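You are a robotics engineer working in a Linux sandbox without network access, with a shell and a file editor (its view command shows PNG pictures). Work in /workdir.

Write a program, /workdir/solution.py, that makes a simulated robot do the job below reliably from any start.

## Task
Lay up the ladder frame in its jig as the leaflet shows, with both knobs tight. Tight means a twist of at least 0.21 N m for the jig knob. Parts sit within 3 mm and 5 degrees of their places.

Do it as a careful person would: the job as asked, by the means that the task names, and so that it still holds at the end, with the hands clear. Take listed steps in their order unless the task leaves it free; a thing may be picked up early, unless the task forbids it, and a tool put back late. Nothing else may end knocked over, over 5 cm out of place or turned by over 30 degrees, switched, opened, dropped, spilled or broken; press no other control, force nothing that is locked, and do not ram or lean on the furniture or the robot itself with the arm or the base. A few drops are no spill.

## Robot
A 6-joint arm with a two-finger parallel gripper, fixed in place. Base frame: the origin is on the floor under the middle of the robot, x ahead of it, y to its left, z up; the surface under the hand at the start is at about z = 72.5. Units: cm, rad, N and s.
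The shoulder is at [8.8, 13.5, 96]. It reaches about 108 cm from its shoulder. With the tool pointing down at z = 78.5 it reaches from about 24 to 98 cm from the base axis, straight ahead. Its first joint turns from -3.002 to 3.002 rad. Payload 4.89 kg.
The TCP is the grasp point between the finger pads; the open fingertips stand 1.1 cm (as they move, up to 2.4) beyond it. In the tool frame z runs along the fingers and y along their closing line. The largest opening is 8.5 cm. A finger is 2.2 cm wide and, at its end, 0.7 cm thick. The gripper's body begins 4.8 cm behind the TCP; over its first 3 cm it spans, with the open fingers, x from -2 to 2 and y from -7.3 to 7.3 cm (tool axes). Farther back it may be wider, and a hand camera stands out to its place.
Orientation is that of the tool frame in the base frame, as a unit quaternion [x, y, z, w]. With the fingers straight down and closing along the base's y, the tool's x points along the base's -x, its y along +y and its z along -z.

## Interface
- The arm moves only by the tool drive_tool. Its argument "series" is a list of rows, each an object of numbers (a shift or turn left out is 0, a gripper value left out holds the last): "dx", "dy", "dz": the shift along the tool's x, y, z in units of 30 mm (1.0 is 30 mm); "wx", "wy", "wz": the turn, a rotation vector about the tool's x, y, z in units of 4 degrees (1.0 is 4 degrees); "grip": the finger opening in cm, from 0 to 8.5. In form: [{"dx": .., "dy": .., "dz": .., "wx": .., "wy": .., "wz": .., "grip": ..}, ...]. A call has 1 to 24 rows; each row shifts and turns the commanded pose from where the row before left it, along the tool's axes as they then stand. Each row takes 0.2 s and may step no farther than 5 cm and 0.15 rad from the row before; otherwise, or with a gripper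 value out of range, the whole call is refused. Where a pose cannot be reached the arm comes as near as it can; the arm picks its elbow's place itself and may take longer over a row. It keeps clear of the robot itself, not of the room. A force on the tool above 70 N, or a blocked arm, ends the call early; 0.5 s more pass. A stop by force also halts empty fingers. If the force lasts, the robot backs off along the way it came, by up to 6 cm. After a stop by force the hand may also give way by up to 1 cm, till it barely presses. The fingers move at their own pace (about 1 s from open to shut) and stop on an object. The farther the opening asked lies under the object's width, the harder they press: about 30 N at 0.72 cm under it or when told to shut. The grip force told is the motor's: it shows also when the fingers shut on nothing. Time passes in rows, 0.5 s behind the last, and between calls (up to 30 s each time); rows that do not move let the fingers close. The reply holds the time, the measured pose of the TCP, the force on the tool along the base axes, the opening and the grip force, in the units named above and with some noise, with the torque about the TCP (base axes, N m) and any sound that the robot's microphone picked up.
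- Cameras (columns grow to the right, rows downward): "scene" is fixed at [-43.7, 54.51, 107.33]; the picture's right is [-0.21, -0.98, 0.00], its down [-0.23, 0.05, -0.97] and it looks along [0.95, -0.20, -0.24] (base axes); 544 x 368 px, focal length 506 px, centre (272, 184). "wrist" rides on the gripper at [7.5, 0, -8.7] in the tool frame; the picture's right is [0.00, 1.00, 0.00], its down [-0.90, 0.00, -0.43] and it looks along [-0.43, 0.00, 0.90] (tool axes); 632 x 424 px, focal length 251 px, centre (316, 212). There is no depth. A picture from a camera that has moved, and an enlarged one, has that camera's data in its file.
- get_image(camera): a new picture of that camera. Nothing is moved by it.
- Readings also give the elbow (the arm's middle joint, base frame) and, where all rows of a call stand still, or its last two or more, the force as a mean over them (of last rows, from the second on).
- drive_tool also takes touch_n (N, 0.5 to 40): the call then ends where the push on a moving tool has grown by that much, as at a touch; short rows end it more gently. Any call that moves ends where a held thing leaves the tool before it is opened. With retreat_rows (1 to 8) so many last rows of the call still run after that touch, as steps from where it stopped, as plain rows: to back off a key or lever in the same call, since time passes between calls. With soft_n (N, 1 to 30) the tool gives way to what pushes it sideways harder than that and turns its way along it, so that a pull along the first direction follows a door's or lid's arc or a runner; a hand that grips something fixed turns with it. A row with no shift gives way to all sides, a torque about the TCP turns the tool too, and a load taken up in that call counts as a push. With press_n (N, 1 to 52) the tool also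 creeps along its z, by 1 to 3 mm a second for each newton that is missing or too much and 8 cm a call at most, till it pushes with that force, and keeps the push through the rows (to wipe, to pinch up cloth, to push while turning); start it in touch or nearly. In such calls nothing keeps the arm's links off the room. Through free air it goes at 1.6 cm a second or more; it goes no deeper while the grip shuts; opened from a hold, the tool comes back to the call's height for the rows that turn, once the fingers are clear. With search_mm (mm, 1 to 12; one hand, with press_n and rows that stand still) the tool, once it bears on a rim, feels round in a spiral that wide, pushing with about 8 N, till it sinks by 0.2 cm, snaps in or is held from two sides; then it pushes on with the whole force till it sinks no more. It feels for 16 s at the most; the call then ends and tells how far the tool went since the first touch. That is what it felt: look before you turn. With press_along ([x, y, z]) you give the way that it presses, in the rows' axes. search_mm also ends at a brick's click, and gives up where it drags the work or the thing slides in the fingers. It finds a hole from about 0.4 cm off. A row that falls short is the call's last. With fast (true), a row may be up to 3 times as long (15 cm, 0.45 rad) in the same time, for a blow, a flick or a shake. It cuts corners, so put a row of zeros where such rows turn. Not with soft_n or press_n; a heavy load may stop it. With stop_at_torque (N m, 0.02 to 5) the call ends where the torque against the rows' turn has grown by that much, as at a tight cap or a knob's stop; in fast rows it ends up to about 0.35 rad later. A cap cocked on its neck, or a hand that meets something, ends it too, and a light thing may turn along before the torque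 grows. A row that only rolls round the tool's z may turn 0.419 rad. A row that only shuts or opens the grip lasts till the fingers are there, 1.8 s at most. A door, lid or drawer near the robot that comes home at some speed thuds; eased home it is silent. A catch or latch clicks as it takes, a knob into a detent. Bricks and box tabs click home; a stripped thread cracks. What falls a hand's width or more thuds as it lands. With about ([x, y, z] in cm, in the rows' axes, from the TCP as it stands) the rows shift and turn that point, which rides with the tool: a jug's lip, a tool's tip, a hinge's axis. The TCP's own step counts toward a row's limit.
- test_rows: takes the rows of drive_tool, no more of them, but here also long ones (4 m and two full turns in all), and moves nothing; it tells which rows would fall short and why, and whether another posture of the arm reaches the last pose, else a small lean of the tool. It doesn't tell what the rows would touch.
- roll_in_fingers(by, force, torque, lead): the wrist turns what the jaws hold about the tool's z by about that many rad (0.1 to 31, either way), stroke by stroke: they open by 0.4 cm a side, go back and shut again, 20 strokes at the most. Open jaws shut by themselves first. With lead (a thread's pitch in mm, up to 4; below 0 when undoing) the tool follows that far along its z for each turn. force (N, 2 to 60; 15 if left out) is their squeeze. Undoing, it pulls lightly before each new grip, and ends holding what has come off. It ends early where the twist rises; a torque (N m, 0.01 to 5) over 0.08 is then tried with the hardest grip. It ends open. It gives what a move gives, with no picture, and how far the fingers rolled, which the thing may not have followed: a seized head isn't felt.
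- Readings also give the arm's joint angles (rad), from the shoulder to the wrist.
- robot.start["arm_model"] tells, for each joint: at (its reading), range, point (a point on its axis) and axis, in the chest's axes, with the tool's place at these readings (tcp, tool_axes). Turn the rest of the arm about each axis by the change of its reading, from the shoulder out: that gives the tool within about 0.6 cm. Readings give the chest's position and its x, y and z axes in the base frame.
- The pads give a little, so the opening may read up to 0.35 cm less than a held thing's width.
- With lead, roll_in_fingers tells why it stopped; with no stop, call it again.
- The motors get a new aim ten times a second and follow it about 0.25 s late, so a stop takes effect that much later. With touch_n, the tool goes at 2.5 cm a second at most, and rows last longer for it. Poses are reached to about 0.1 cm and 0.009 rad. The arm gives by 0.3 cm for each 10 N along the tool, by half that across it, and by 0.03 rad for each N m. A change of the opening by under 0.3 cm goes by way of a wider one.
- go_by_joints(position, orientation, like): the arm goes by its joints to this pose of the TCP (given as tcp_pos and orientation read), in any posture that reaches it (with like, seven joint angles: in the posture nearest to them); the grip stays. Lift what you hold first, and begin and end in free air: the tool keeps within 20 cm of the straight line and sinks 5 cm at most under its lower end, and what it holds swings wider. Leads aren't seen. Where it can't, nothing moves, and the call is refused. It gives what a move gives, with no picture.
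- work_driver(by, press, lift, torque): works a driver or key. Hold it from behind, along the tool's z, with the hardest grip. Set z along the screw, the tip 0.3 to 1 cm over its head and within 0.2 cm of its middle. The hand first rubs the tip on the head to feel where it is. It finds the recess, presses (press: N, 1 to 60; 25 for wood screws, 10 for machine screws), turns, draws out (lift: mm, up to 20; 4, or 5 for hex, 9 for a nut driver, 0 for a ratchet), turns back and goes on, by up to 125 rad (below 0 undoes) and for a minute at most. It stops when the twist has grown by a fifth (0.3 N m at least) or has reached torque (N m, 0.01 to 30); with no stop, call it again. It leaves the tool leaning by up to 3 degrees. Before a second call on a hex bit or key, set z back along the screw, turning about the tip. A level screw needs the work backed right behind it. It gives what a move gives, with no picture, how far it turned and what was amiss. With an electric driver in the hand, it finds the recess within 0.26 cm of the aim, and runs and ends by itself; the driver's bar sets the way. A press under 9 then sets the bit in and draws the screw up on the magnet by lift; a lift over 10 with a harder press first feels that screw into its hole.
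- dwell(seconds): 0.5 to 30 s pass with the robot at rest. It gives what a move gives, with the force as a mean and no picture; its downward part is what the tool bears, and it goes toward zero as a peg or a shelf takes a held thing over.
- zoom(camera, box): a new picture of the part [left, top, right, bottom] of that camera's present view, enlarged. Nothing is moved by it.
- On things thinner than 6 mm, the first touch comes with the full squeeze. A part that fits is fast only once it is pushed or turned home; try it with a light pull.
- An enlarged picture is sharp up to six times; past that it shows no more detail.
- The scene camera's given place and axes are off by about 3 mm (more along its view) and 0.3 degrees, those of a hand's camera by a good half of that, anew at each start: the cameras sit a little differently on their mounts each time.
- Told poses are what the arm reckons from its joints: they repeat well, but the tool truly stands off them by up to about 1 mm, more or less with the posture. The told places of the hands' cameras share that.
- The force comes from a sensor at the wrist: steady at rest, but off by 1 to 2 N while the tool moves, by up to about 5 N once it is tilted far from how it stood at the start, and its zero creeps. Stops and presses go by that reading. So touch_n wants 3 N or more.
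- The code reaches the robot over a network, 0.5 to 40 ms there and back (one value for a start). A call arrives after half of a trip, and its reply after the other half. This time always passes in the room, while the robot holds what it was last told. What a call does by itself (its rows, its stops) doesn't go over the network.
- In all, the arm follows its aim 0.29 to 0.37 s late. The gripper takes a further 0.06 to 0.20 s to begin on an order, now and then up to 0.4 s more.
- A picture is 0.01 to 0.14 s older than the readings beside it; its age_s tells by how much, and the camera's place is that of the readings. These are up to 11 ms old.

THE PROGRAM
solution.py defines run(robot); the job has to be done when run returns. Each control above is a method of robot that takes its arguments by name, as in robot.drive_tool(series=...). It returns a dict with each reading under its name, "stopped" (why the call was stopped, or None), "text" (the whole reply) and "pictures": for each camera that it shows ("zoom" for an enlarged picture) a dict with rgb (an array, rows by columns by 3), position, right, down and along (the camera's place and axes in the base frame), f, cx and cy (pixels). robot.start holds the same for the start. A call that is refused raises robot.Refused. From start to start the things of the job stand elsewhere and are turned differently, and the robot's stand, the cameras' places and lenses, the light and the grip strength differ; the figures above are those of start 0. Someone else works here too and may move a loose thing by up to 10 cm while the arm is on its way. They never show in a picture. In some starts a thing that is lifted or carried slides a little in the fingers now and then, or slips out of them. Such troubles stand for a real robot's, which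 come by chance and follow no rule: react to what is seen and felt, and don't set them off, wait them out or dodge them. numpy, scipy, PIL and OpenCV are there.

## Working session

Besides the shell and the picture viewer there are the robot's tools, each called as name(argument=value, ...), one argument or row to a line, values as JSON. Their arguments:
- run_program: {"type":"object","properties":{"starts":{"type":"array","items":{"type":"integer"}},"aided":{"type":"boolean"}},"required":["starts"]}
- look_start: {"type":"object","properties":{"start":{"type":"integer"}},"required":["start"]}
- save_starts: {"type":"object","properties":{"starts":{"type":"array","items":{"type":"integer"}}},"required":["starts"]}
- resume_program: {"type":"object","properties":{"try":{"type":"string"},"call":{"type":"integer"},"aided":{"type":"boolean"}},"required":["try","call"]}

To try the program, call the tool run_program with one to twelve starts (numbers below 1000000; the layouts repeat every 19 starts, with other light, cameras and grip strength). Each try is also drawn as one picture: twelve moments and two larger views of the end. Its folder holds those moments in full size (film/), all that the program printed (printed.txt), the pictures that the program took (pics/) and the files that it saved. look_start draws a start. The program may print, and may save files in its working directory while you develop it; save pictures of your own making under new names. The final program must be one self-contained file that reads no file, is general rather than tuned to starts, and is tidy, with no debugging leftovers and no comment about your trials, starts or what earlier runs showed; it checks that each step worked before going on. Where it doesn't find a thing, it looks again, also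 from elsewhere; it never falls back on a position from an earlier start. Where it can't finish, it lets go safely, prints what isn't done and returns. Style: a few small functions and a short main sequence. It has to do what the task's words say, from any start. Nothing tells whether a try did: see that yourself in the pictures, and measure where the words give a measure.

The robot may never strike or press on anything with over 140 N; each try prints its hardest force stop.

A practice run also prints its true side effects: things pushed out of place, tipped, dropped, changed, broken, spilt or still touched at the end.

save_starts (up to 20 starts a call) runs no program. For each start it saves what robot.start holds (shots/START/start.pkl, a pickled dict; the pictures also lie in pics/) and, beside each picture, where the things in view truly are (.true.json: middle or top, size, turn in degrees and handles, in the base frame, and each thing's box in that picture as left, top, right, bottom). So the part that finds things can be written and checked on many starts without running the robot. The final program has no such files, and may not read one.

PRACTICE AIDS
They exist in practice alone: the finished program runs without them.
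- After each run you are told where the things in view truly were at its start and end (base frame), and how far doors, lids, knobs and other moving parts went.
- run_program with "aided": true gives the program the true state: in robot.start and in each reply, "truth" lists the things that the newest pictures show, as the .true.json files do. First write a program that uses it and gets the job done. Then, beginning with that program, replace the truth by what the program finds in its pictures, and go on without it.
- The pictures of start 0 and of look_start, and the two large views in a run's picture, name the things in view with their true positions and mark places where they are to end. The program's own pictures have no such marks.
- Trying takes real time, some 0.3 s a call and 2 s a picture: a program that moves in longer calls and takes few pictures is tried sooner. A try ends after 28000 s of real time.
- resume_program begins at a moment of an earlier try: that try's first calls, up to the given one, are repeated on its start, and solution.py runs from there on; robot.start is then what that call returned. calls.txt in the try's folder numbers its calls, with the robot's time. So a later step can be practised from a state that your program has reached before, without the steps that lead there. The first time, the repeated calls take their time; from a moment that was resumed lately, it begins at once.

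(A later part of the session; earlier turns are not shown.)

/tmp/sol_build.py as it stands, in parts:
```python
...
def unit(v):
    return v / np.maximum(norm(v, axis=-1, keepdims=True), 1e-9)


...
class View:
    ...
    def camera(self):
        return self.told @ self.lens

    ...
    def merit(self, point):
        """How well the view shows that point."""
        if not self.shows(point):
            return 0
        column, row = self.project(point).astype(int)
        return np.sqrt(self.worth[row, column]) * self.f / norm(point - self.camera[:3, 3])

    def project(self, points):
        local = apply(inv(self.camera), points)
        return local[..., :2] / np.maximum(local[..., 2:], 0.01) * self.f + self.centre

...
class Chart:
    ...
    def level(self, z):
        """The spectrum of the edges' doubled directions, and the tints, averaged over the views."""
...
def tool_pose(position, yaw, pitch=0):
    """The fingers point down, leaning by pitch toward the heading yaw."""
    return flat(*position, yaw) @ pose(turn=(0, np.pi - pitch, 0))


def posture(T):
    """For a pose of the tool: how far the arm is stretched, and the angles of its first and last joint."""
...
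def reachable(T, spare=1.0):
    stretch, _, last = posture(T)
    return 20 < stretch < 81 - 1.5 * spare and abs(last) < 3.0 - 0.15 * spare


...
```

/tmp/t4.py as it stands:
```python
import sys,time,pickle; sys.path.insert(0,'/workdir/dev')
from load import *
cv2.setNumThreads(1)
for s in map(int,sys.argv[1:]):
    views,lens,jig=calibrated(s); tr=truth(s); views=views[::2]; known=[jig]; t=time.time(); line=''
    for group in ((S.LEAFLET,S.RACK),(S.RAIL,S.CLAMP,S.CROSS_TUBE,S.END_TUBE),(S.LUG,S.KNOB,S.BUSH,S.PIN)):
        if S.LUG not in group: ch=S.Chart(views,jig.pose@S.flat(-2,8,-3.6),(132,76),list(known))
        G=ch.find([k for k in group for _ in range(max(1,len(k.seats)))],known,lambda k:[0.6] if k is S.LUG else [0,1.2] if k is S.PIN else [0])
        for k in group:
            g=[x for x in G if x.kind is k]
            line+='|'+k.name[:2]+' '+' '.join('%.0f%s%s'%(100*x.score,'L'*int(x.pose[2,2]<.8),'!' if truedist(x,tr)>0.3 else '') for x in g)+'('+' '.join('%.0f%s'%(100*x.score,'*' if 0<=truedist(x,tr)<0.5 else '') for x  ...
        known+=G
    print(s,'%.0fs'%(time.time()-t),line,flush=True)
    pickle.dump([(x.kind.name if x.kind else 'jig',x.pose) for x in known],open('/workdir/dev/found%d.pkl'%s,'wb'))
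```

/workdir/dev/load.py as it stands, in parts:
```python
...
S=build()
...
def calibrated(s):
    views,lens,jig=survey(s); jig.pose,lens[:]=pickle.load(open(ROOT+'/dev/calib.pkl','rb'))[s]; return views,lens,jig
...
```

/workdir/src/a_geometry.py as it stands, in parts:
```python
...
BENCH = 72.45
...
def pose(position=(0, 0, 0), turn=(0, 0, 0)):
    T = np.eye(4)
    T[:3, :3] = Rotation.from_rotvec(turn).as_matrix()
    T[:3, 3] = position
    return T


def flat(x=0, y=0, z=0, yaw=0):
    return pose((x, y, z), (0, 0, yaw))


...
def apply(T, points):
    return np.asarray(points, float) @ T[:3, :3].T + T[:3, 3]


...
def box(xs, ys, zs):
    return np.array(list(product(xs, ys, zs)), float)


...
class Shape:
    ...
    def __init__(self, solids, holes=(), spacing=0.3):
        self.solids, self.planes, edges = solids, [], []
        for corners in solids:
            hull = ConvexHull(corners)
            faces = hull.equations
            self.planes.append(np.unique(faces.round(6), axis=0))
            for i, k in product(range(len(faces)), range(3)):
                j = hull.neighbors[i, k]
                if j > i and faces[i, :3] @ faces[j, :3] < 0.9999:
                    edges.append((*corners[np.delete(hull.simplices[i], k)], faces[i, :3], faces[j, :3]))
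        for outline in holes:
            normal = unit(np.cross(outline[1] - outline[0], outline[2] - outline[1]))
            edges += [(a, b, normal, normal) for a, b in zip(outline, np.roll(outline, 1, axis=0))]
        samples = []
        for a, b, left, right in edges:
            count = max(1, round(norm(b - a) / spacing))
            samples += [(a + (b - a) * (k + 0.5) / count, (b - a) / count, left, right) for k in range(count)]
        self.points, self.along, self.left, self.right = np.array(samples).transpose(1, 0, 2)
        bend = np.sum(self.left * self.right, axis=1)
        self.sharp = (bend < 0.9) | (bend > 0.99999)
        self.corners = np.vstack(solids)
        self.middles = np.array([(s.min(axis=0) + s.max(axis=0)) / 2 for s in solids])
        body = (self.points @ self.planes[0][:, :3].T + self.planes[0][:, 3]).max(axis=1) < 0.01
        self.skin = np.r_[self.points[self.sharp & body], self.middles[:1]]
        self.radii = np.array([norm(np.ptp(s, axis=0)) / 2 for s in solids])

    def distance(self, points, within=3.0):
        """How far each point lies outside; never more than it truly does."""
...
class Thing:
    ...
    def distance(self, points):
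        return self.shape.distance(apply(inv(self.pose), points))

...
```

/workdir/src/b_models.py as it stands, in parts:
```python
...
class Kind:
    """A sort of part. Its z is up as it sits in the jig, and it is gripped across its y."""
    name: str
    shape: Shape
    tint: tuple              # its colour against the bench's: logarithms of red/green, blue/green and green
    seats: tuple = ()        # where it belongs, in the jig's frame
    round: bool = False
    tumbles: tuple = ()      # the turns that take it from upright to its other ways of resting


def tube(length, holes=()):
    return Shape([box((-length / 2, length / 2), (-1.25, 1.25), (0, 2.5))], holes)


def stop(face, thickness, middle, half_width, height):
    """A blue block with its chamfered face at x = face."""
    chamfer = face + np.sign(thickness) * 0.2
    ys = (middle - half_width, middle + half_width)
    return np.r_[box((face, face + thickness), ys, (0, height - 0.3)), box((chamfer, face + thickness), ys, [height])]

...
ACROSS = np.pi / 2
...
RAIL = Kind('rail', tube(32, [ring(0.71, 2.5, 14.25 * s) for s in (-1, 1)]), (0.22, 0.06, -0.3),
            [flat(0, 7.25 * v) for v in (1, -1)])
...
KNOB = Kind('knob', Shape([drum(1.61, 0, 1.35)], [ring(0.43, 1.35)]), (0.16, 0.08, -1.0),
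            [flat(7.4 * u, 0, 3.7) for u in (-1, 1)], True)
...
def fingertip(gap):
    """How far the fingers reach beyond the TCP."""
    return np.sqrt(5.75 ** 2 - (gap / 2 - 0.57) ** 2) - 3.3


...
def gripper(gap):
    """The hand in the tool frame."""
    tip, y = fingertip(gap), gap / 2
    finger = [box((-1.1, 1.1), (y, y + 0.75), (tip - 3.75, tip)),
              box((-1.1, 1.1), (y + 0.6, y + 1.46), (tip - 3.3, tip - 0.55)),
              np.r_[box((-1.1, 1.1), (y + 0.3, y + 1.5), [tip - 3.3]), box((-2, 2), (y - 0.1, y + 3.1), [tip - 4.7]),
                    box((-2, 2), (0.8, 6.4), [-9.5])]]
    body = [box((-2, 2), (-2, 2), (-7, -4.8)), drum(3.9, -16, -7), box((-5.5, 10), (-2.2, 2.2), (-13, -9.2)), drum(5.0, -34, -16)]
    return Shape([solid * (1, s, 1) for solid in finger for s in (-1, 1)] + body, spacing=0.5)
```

View /tmp/m.png

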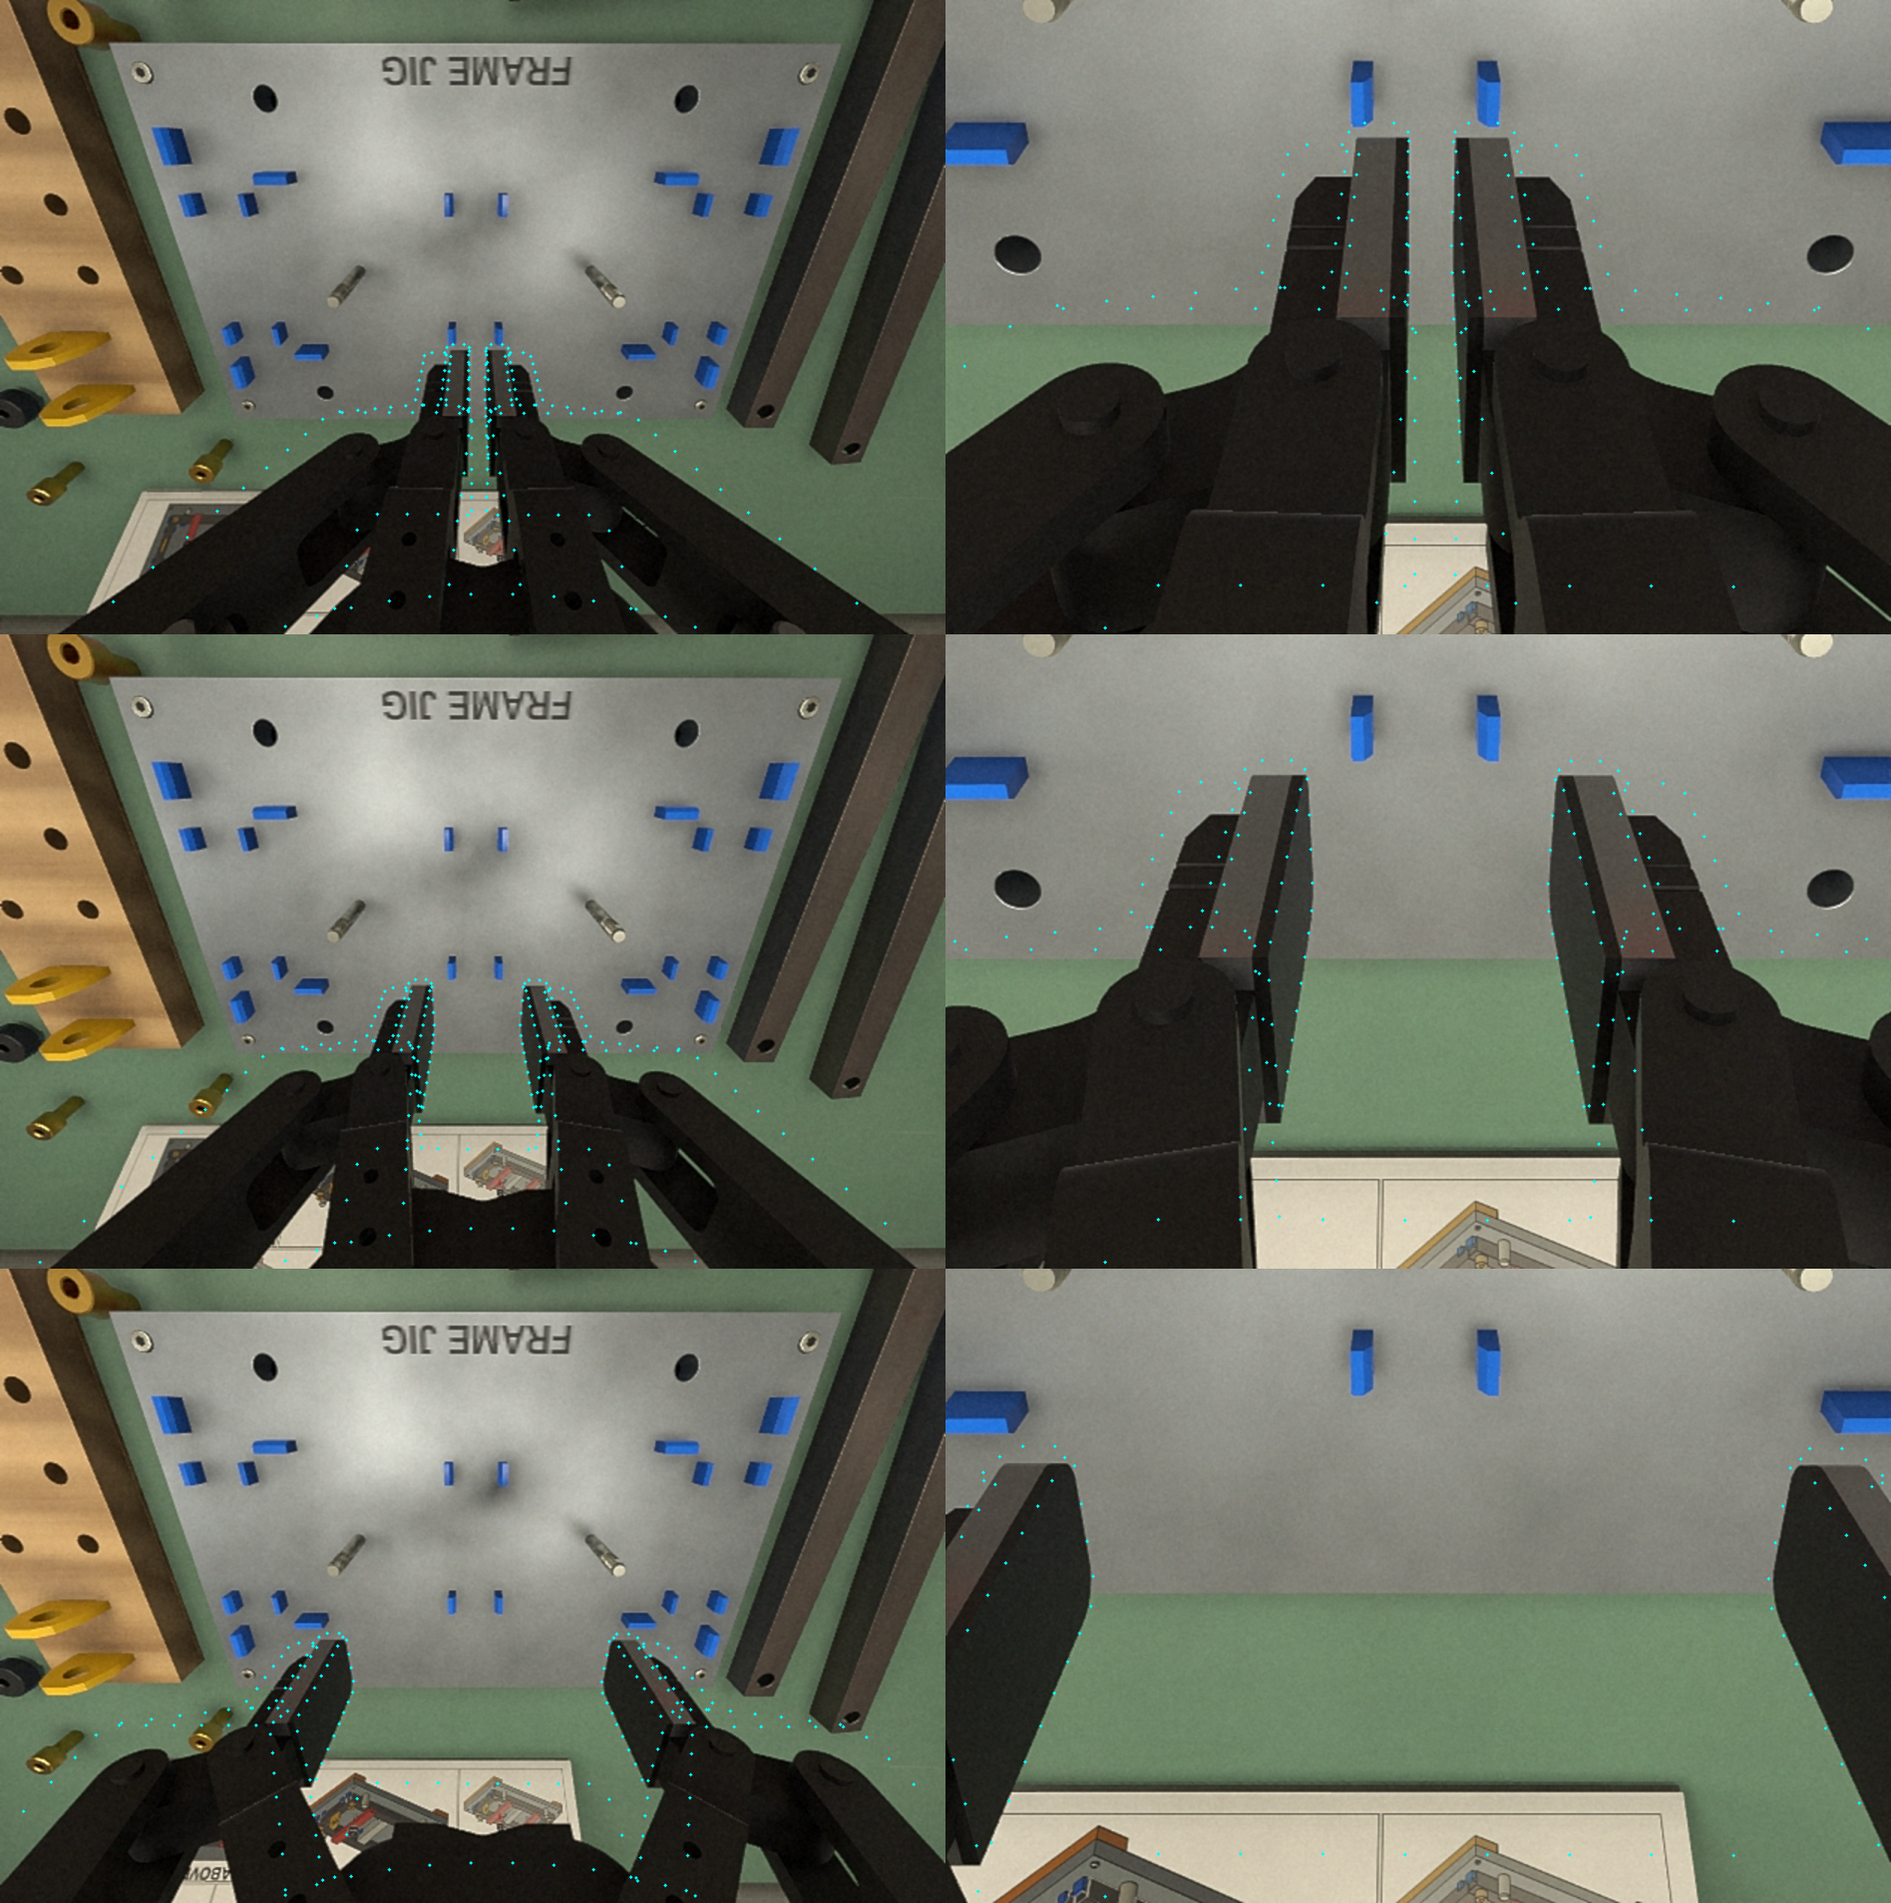

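```bash
cd /workdir && python - <<'EOF'
s=open('src/b_models.py').read()
s=s.replace("box((-2, 2), (-2, 2), (-7, -4.8))","box((-1.5, 1.5), (-2, 2), (-7, -4.8))")
s=s.replace('''    tumbles: tuple = ()      # the turns that take it from upright to its other ways of resting
''','''    tumbles: tuple = ()      # the turns that take it from upright to its other ways of resting

    @property
    def size(self):
        """Length, width and height of its body, which stands on z = 0."""
        return np.ptp(self.shape.solids[0], axis=0)

    @property
    def stem(self):
        """How far it reaches below its body."""
        return -self.shape.corners[:, 2].min()
''')
open('src/b_models.py','w').write(s)
s=open('src/a_geometry.py').read()
s=s.replace('''        body = (self.points''','''        self.cloud = self.points[self.sharp | (np.arange(len(samples)) % 5 == 0)]
        body = (self.points''')
open('src/a_geometry.py','w').write(s)
EOF
cat > src/f_plan.py <<'EOF'


# ---------------------------------------------------------------- planning grasps

def raised(T, height):
    return flat(z=height) @ T


class Obstacles:
    def __init__(self, things):
        self.things = things
        self.cloud = np.vstack([apply(thing.pose, thing.shape.cloud) for thing in things] + [np.zeros((0, 3))])
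        self.middles = np.array([apply(thing.pose, thing.shape.corners.mean(axis=0)) for thing in things])
        self.radii = np.array([norm(np.ptp(thing.shape.corners, axis=0)) * 0.7 for thing in things])

    def room(self, shape, T, within=1.0):
        """How far a shape at that pose is from the obstacles, up to within."""
        corners = apply(T, shape.corners)
        low, high = corners.min(axis=0) - within, corners.max(axis=0) + within
        near = self.cloud[np.all((self.cloud > low) & (self.cloud < high), axis=1)]
        room = shape.distance(apply(inv(T), near), within).min(initial=within)
        for thing, middle, radius in zip(self.things, self.middles, self.radii):
            close = corners[norm(corners - middle, axis=1) < radius + within]
            if len(close):
                room = min(room, thing.shape.distance(apply(inv(thing.pose), close), within).min())
        return room

    def crowding(self, T, opening):
        """A cost for how tight it is for the hand to come down to that pose; infinite where it cannot."""
        hand = gripper(round(opening, 1))
        if not (reachable(T) and reachable(raised(T, 12), 0.5)) or apply(T, hand.corners)[:, 2].min() < BENCH + 0.18:
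            return np.inf
        if self.room(hand, T) < 0.14:
            return np.inf
        room = min(self.room(hand, raised(T, height)) for height in (0.7, 3))
        return np.inf if room < 0.14 else 1.5 * (1 - room) ** 2


@dataclass
class Grasp:
    tool: np.ndarray         # in the part's frame
    width: float
    cost: float
    opening: float = 0.0
    slide: np.ndarray = None  # the shift that frees the part before it is lifted


@lru_cache(maxsize=None)
def side_grasps(kind):
    """The ways to grip a part across its y, cheapest first."""
    length, width, height = kind.size
    zs = np.arange(0.05, height, 0.1)
    face = box([0] if kind.round else np.arange(-length / 2, length / 2, 0.2), [0], zs)
    shifts = (0, -0.45, 0.45, -0.8, 0.8) if kind.round else (0, -1.5, 1.5, -3, 3, -4.5, 4.5, -6, 6)
    wanted, grasps = min(height - 0.25, 1.4 if height < 3 else 2.2), []
    for pitch, x in product(np.arange(-6, 7) * 0.15, shifts):
        corner = 1.1 * abs(np.sin(pitch))
        for z in {0.25, 0.25 + corner} | {height - wanted, height - wanted / 2}:
            tip = tool_pose((x, 0, z), 0, pitch)
            on_pad = apply(inv(tip), face)
            held = face[(abs(on_pad[:, 0]) < 0.9) & (on_pad[:, 2] < 0) & (on_pad[:, 2] > -3.5), 2]
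            contact = np.ptp(held) + 0.1 if len(held) else 0
            if contact > 0.65 and abs(x) < length / 2 and (kind is not RAIL or abs(x) < 2):
                cost = abs(pitch) + abs(x) * (0.5 if kind.round else 0.25) + abs(min(contact, 2 * wanted) / wanted - 1)
                grasps.append(Grasp(tip @ flat(z=-fingertip(width)), width, cost))
    return sorted(grasps, key=lambda grasp: grasp.cost)


def end_grasps(part):
    """The ways to grip a lying pin or bush by its two ends, in the base frame."""
    corners = part.shape.corners[:, 2]
    middle, width = apply(part.pose, (0, 0, (corners.min() + corners.max()) / 2)), np.ptp(corners)
    floor = apply(part.pose, part.shape.corners)[:, 2].min()
    yaw = np.arctan2(part.pose[1, 2], part.pose[0, 2]) + ACROSS
    for turn, pitch, x in product((0, np.pi), (0, -0.3, 0.3), (0, -0.5, 0.5)):
        tip = flat(*middle[:2], floor + 0.25 + 1.1 * abs(np.sin(pitch)), yaw + turn) @ tool_pose((x, 0, 0), 0, pitch)
        yield Grasp(inv(part.pose) @ tip @ flat(z=-fingertip(width)), width, 1.5 + abs(pitch) + abs(x))


def spins(kind):
    """The turns about its z that leave the part as it is."""
    return [flat(yaw=yaw) for yaw in np.arange(0, 2 * np.pi, np.pi / 12 if kind.round else np.pi)]


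def turned_grasps(part, grasp):
    """The same grasp from the sides from which the fingers close about level."""
    lying = abs(part.pose[2, 2]) < 0.7
    start = flat(yaw=np.arctan2(part.pose[2, 1], part.pose[2, 0])) if lying and part.kind.round else np.eye(4)
    for spin in spins(part.kind):
        T = part.pose @ start @ spin @ grasp.tool
        if abs(T[2, 1]) < 0.3 and T[2, 2] < -0.55:
            yield Grasp(inv(part.pose) @ T, grasp.width, grasp.cost + abs(T[2, 1]) + lying * (0.7 + T[2, 2]))


def placing(kind, grasp, seat, obstacles):
    """The cost and the pose in which the gripped part is best let go at its seat."""
    best = np.inf, None
    if kind is KNOB and (grasp.tool[2, 2] > -0.99 or norm(grasp.tool[:2, 3]) > 0.3):
        return best
    for short in (0, 0.5, 1.0) if kind.stem > 2 else (0,):
        for spin in spins(kind):
            goal = raised(seat @ spin, short)
            T = goal @ grasp.tool
            cost = short + 0.1 * abs(posture(T)[2]) + 0.3 * max(0, posture(T)[0] - 76)
            if cost < best[0]:
                best = min(best, (cost + obstacles.crowding(T, grasp.width + 0.9), goal), key=lambda pair: pair[0])
    return best


def freeing_slides(part, obstacles):
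    """The level shifts, shortest first, after which the part can be lifted."""
    now = min(0.1, obstacles.room(part.shape, raised(part.pose, 0.3)) - 0.08)
    for length, angle in [(0, 0), *product((0.6, 1.2, 2, 3, 4.5), np.arange(12) * np.pi / 6)]:
        shift = flat(length * np.cos(angle), length * np.sin(angle))
        stages = [raised(pose(shift[:3, 3] / 2), 0.3)] + [raised(shift, height) for height in (0.3, 1, 2, 3, 4.5)]
        rooms = (obstacles.room(part.shape, stage @ part.pose) for stage in stages)
        if all(room > (now if k < 2 or length == 0 else 0.3) for k, room in enumerate(rooms)):
            yield shift


def picking(part, grasps, obstacles, further_cost):
    """The cheapest of the grasps with which the part can be taken from where it lies, or None."""
    best, least = None, np.inf
    slides = list(islice(freeing_slides(part, obstacles), 8))
    for variants in grasps if slides else ():
        extra = None
        for grasp, margin in product(variants, (0.7, 0.3)):
            T, cost = part.pose @ grasp.tool, grasp.cost + (0.7 - margin)
            cost += 0.05 * abs(posture(T)[2])
            if cost + (extra or 0) < least:
                cost += obstacles.crowding(T, grasp.width + 2 * margin)
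            if cost + (extra or 0) < least:
                extra = further_cost(grasp) if extra is None else extra
                slide = next((shift for shift in slides if obstacles.crowding(shift @ T, grasp.width) < np.inf), None)
                if slide is not None and cost + extra < least:
                    least = cost + extra
                    best = Grasp(grasp.tool, grasp.width, least, grasp.width + 2 * margin, slide)
    return best


def plan_transfer(part, seat, things):
    """A grasp that serves both to take the part and to seat it, or None."""
    obstacles = Obstacles([thing for thing in things if thing is not part])
    grasps = (list(turned_grasps(part, grasp)) for grasp in side_grasps(part.kind))
    return picking(part, grasps, obstacles, lambda grasp: placing(part.kind, grasp, seat, obstacles)[0])


def plan_lift(part, things):
    """Any grasp with which the part can be taken, or None."""
    obstacles = Obstacles([thing for thing in things if thing is not part])
    grasps = [list(turned_grasps(part, grasp)) for grasp in side_grasps(part.kind)]
    if part.kind.round and abs(part.pose[2, 2]) < 0.7:
        grasps.append(list(end_grasps(part)))
    return picking(part, grasps, obstacles, lambda grasp: 0)
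EOF
cat >> dev/load.py <<'EOF'
KINDS={k.name:k for k in S.PARTS+(S.RACK,S.LEAFLET,S.JIG)}
def layout(s): return [S.Thing(KINDS[n].shape,p,KINDS[n],1.0) for n,p in pickle.load(open('/workdir/dev/found%d.pkl'%s,'rb'))]
EOF
cat > /tmp/t9.py <<'EOF'
import sys,time,pickle; sys.path.insert(0,'/workdir/dev')
from load import *
for s in map(int,sys.argv[1:]):
    th=layout(s); J=th[0].pose; done=[]; line=''; t=time.time()
    for x in th[1:]:
        low=S.apply(x.pose,x.shape.corners)[:,2].min()
        if abs(low-S.BENCH)<0.3: x.pose=S.raised(x.pose,S.BENCH-low)
    for k in S.PARTS:
        line+=' |'+k.name[:2]
        for seat in k.seats:
            parts=[x for x in th if x.kind is k and x not in done]
            for x in parts:
                g=S.plan_transfer(x,J@seat,th)
                if g: break
            if not g:
                x=parts[0]; g=S.plan_lift(x,th); line+=' NO[%s]'%S.apply(np.linalg.inv(J),x.place)[:2].round(0)
            if g:
                T=x.pose@g.tool; tilt=np.arccos(-T[2,2]); line+=' %.1f'%g.cost+('t%.1f'%tilt if tilt>0.1 else '')+('L' if x.pose[2,2]<.8 else '')+('s%.1f'%np.linalg.norm(g.slide[:2,3]) if g.slide[:2,3].any() else '')+('x%.1f'%g.tool[0,3] if not k.round and abs(g.tool[0,3])>1 else '')+('n' if g.opening-g.width<1 else '')
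            else: line+=' STUCK'
            x.pose=J@seat; done.append(x)
    print(s,'%.0fs'%(time.time()-t),line,flush=True)
EOF
export OMP_NUM_THREADS=1 OPENBLAS_NUM_THREADS=1; python /tmp/t4.py 3 14 15;  python /tmp/t9.py 0 1 2 3 4 5 6 7 8 9 > /tmp/o1 & python /tmp/t9.py 10 11 12 13 14 15 16 17 18 > /tmp/o2; wait; cat /tmp/o1 /tmp/o2
```

```text
3 9s |le 97()|ra 94()|ra 92 92()|cl 92 86()|cr 84()|en 88 88()|lu 74 74(73*)|kn 91 87(26)|bu 85 83 81 80(34)|pi 81 77 76 72(33)
14 9s |le 96()|ra 97()|ra 93 92()|cl 93 93(32)|cr 82()|en 88 88()|lu 76 76(75*)|kn 90 89(23)|bu 86 85 81 79(31)|pi 81 81 79 77(35)
15 9s |le 96()|ra 96()|ra 93 91()|cl 94 93(44)|cr 77()|en 90 87()|lu 76 76(76*)|kn 93 92(22)|bu 87 85 85 50L(29)|pi 81 81 80 74(32)
0 6s  |pi 0.0 0.0 0.0 0.0 |ra 0.3 0.3 |en 0.1 0.1 |cr 0.1 |bu 0.1 0.1 0.6t0.3 NO[[ 21. -15.]] STUCK |lu 0.1s4.5 NO[[27.  4.]] STUCK |cl 1.5t0.2x-3.4 1.5s2.0x-4.5 |kn 0.0 NO[[44. 16.]] 0.2t0.1
1 4s  |pi 0.0 0.0 0.0 0.0 |ra 0.3 0.3 |en 0.0 0.1 |cr 0.1 |bu 0.1 0.2 0.1 0.1 |lu 0.1s4.5 NO[[28.  5.]] STUCK |cl 0.2 0.2 |kn 0.0 0.0
2 4s  |pi 0.0 0.0 0.0 0.1s1.2 |ra 0.3 0.3 |en 0.0 0.1 |cr 0.0 |bu 0.1 0.1 0.3t0.2 0.1 |lu 0.1s4.5 NO[[28.  5.]] STUCK |cl 0.1 0.1 |kn 0.0 0.0
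3 6s  |pi 0.0 0.0 0.0 0.0 |ra 0.3 0.3 |en 0.1 0.1 |cr 0.1 |bu 0.1 0.1 0.1 0.2 |lu NO[[29.  9.]] STUCK NO[[29.  9.]] STUCK |cl 3.1t0.2x-6.4n 0.2 |kn 0.0 NO[[33. 27.]] 1.1t0.6
4 5s  |pi 0.0 0.0 0.0 NO[[ 21. -18.]] STUCK |ra 0.3 0.3 |en 0.0 0.1 |cr 0.1 |bu 0.1 0.5 0.1 0.1 |lu 0.1s4.5 NO[[28.  5.]] STUCK |cl 0.2 0.5 |kn 0.0 0.0
5 6s  |pi 0.0 0.0 0.0 0.0 |ra 0.4 0.8n |en 0.1 0.1 |cr 0.1 |bu 0.3 0.1 0.1 1.0t0.5 |lu 0.1s4.5 NO[[28.  5.]] STUCK |cl 0.6t0.2 1.6t0.1x-3.4n |kn 0.0 NO[[44.  9.]] 0.2t0.1
6 6s  |pi 0.0 0.0 0.0 0.0 |ra 0.3 0.3 |en 0.0 0.1 |cr 0.1 |bu 0.7 0.1 0.1 0.1 |lu 0.1s4.5 NO[[28.  5.]] STUCK |cl 0.2 2.4s1.2x-6.0n |kn 0.0 0.0
7 6s  |pi 0.0 0.0 0.1 0.0 |ra 0.3 0.3 |en 0.1 0.1 |cr 0.1 |bu 0.1 0.4 0.1 0.2 |lu 0.1s4.5 NO[[28.  5.]] STUCK |cl 0.2 1.4x-4.5 |kn 0.0 NO[[21. 28.]] 0.3t0.3
8 7s  |pi 0.0 0.0 0.0 NO[[20.  1.]] STUCK |ra 0.3 0.3 |en 0.3t0.1 0.1 |cr 0.1 |bu 0.6 0.1 0.1 0.1 |lu 0.1s4.5 NO[[28.  5.]] STUCK |cl 0.2 0.2 |kn NO[[38. 12.]] 0.2t0.1 NO[[30. 25.]] 1.0t0.4
9 4s  |pi 0.0 0.0 0.2 0.0 |ra 0.3 0.4 |en 0.0 0.1 |cr 0.3t0.2 |bu 0.1 0.1 0.1 NO[[ 13. -14.]] STUCK |lu 0.1s4.5 NO[[28.  5.]] STUCK |cl 0.2 0.2 |kn 0.0 0.0
10 7s  |pi 0.0 0.0 0.0 0.0 |ra 0.3 0.3 |en 0.0 0.1 |cr 0.1 |bu 0.1 0.1 0.1 0.2 |lu 0.1s4.5 NO[[29.  3.]] STUCK |cl 0.7n NO[[ 11. -15.]] STUCK |kn 0.0 NO[[43. 20.]] 0.3t0.3
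11 4s  |pi 0.0 0.0 0.0 0.0 |ra 0.3 0.3 |en 0.0 0.3t0.1 |cr 0.0 |bu 0.1 0.1 0.1 0.1 |lu 0.1s4.5 NO[[28.  5.]] STUCK |cl 0.6x-1.5 0.2 |kn 0.0 0.0
12 5s  |pi 0.0 0.0 0.5 0.3t0.3 |ra 0.3 0.3 |en 0.0 0.1 |cr 0.1 |bu 0.1 0.1 0.1 0.4t0.1 |lu 0.1s4.5 NO[[27.  6.]] STUCK |cl 0.4 0.2 |kn 0.0 0.0
13 6s  |pi 0.0 0.1 0.0 0.2t0.2 |ra 0.3 0.3 |en 0.2t0.1 0.1 |cr 0.1 |bu 0.3t0.2 0.1 0.3t0.2 1.0t0.5 |lu 0.7t0.5s4.5x-1.1 NO[[32.  6.]] STUCK |cl 0.4 0.2 |kn 0.0 NO[[31. 23.]] 0.5t0.4
14 5s  |pi 0.0 0.0 0.4 0.0 |ra 0.3 0.3 |en 0.1 0.1 |cr 0.0 |bu 0.1 0.1 0.1 0.2 |lu 0.2s4.5 0.1s4.5 |cl 0.2 0.2s2.0 |kn 0.0 NO[[46. 19.]] 0.2t0.1
15 5s  |pi 0.3 0.0 0.0 0.0 |ra 0.4 0.7 |en 0.0 0.1 |cr 0.1 |bu 0.1 0.1 0.1 1.4t0.5L |lu 0.2s4.5 0.1s4.5 |cl 0.2 0.3t0.2 |kn 0.0 0.0
16 6s  |pi 0.0 0.0 0.0 0.0 |ra 0.3 0.5 |en 0.1 0.1 |cr 0.2 |bu 0.1 0.1 0.1 0.7 |lu 0.1s4.5 NO[[28.  5.]] STUCK |cl 0.2 0.5 |kn 0.0 NO[[24. 21.]] 0.2t0.1
17 7s  |pi 0.0 0.0 0.5 0.2t0.2 |ra 0.3 0.3 |en 0.1 0.1 |cr 0.1 |bu 0.1 0.3t0.2 0.7t0.3 1.6t0.9 |lu 0.1s4.5 NO[[28.  5.]] STUCK |cl 0.8t0.2x1.9 0.2 |kn 0.0 0.0
18 6s  |pi 0.0 0.0 0.0 0.3 |ra 0.3 0.3 |en 0.1 0.1 |cr 0.1 |bu 0.1 0.1 0.1 1.0t0.5 |lu 0.3t0.1s4.5 NO[[29.  6.]] STUCK |cl 0.2 0.2 |kn 0.0 NO[[47. 14.]] 0.5t0.4
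```

```bash
cd /workdir && cat > /tmp/t10.py <<'EOF'
import sys,time,pickle; sys.path.insert(0,'/workdir/dev')
from load import *
ims=[]
for s,cu,cv_,z in ((0,21,-15,1),(4,21,-18,1),(8,20,1,1),(9,13,-14,1),(10,11,-15,1.2),(15,24,-20,1),(3,-11,-14,1.2),(6,-10,-14,1.2),(17,23,12,3.6)):
    views,lens,jig=calibrated(s); th=layout(s)
    c=0.04; u,v=np.meshgrid(np.arange(cu-12,cu+12,c),np.arange(cv_+9,cv_-9,-c)); X=S.apply(jig.pose,np.dstack([u,v,u*0-3.6+z]))
    P=S.apply(jig.pose,(cu,cv_,z-3.6)); w=max(views,key=lambda w:w.merit(P)*S.unit(w.camera[:3,3]-P)[2]**6)
    im=cv2.remap(w.rgb,w.project(X).astype(np.float32),None,cv2.INTER_CUBIC)[:,:,::-1].copy()
    for t in th:
        for V in t.shape.solids:
            q=S.apply(np.linalg.inv(jig.pose)@t.pose,V); p=np.c_[(q[:,0]-cu+12)/c,(cv_+9-q[:,1])/c].astype(np.int32)
            cv2.polylines(im,[cv2.convexHull(p)],True,(255,0,255),1)
    cv2.putText(im,str(s),(5,25),0,1,(0,255,255),2); ims.append(im[:450,:600])
cv2.imwrite('/tmp/m.png',np.vstack([np.hstack(ims[i:i+3]) for i in range(0,9,3)]))
EOF
python /tmp/t10.py
```

```text
(no output)
```

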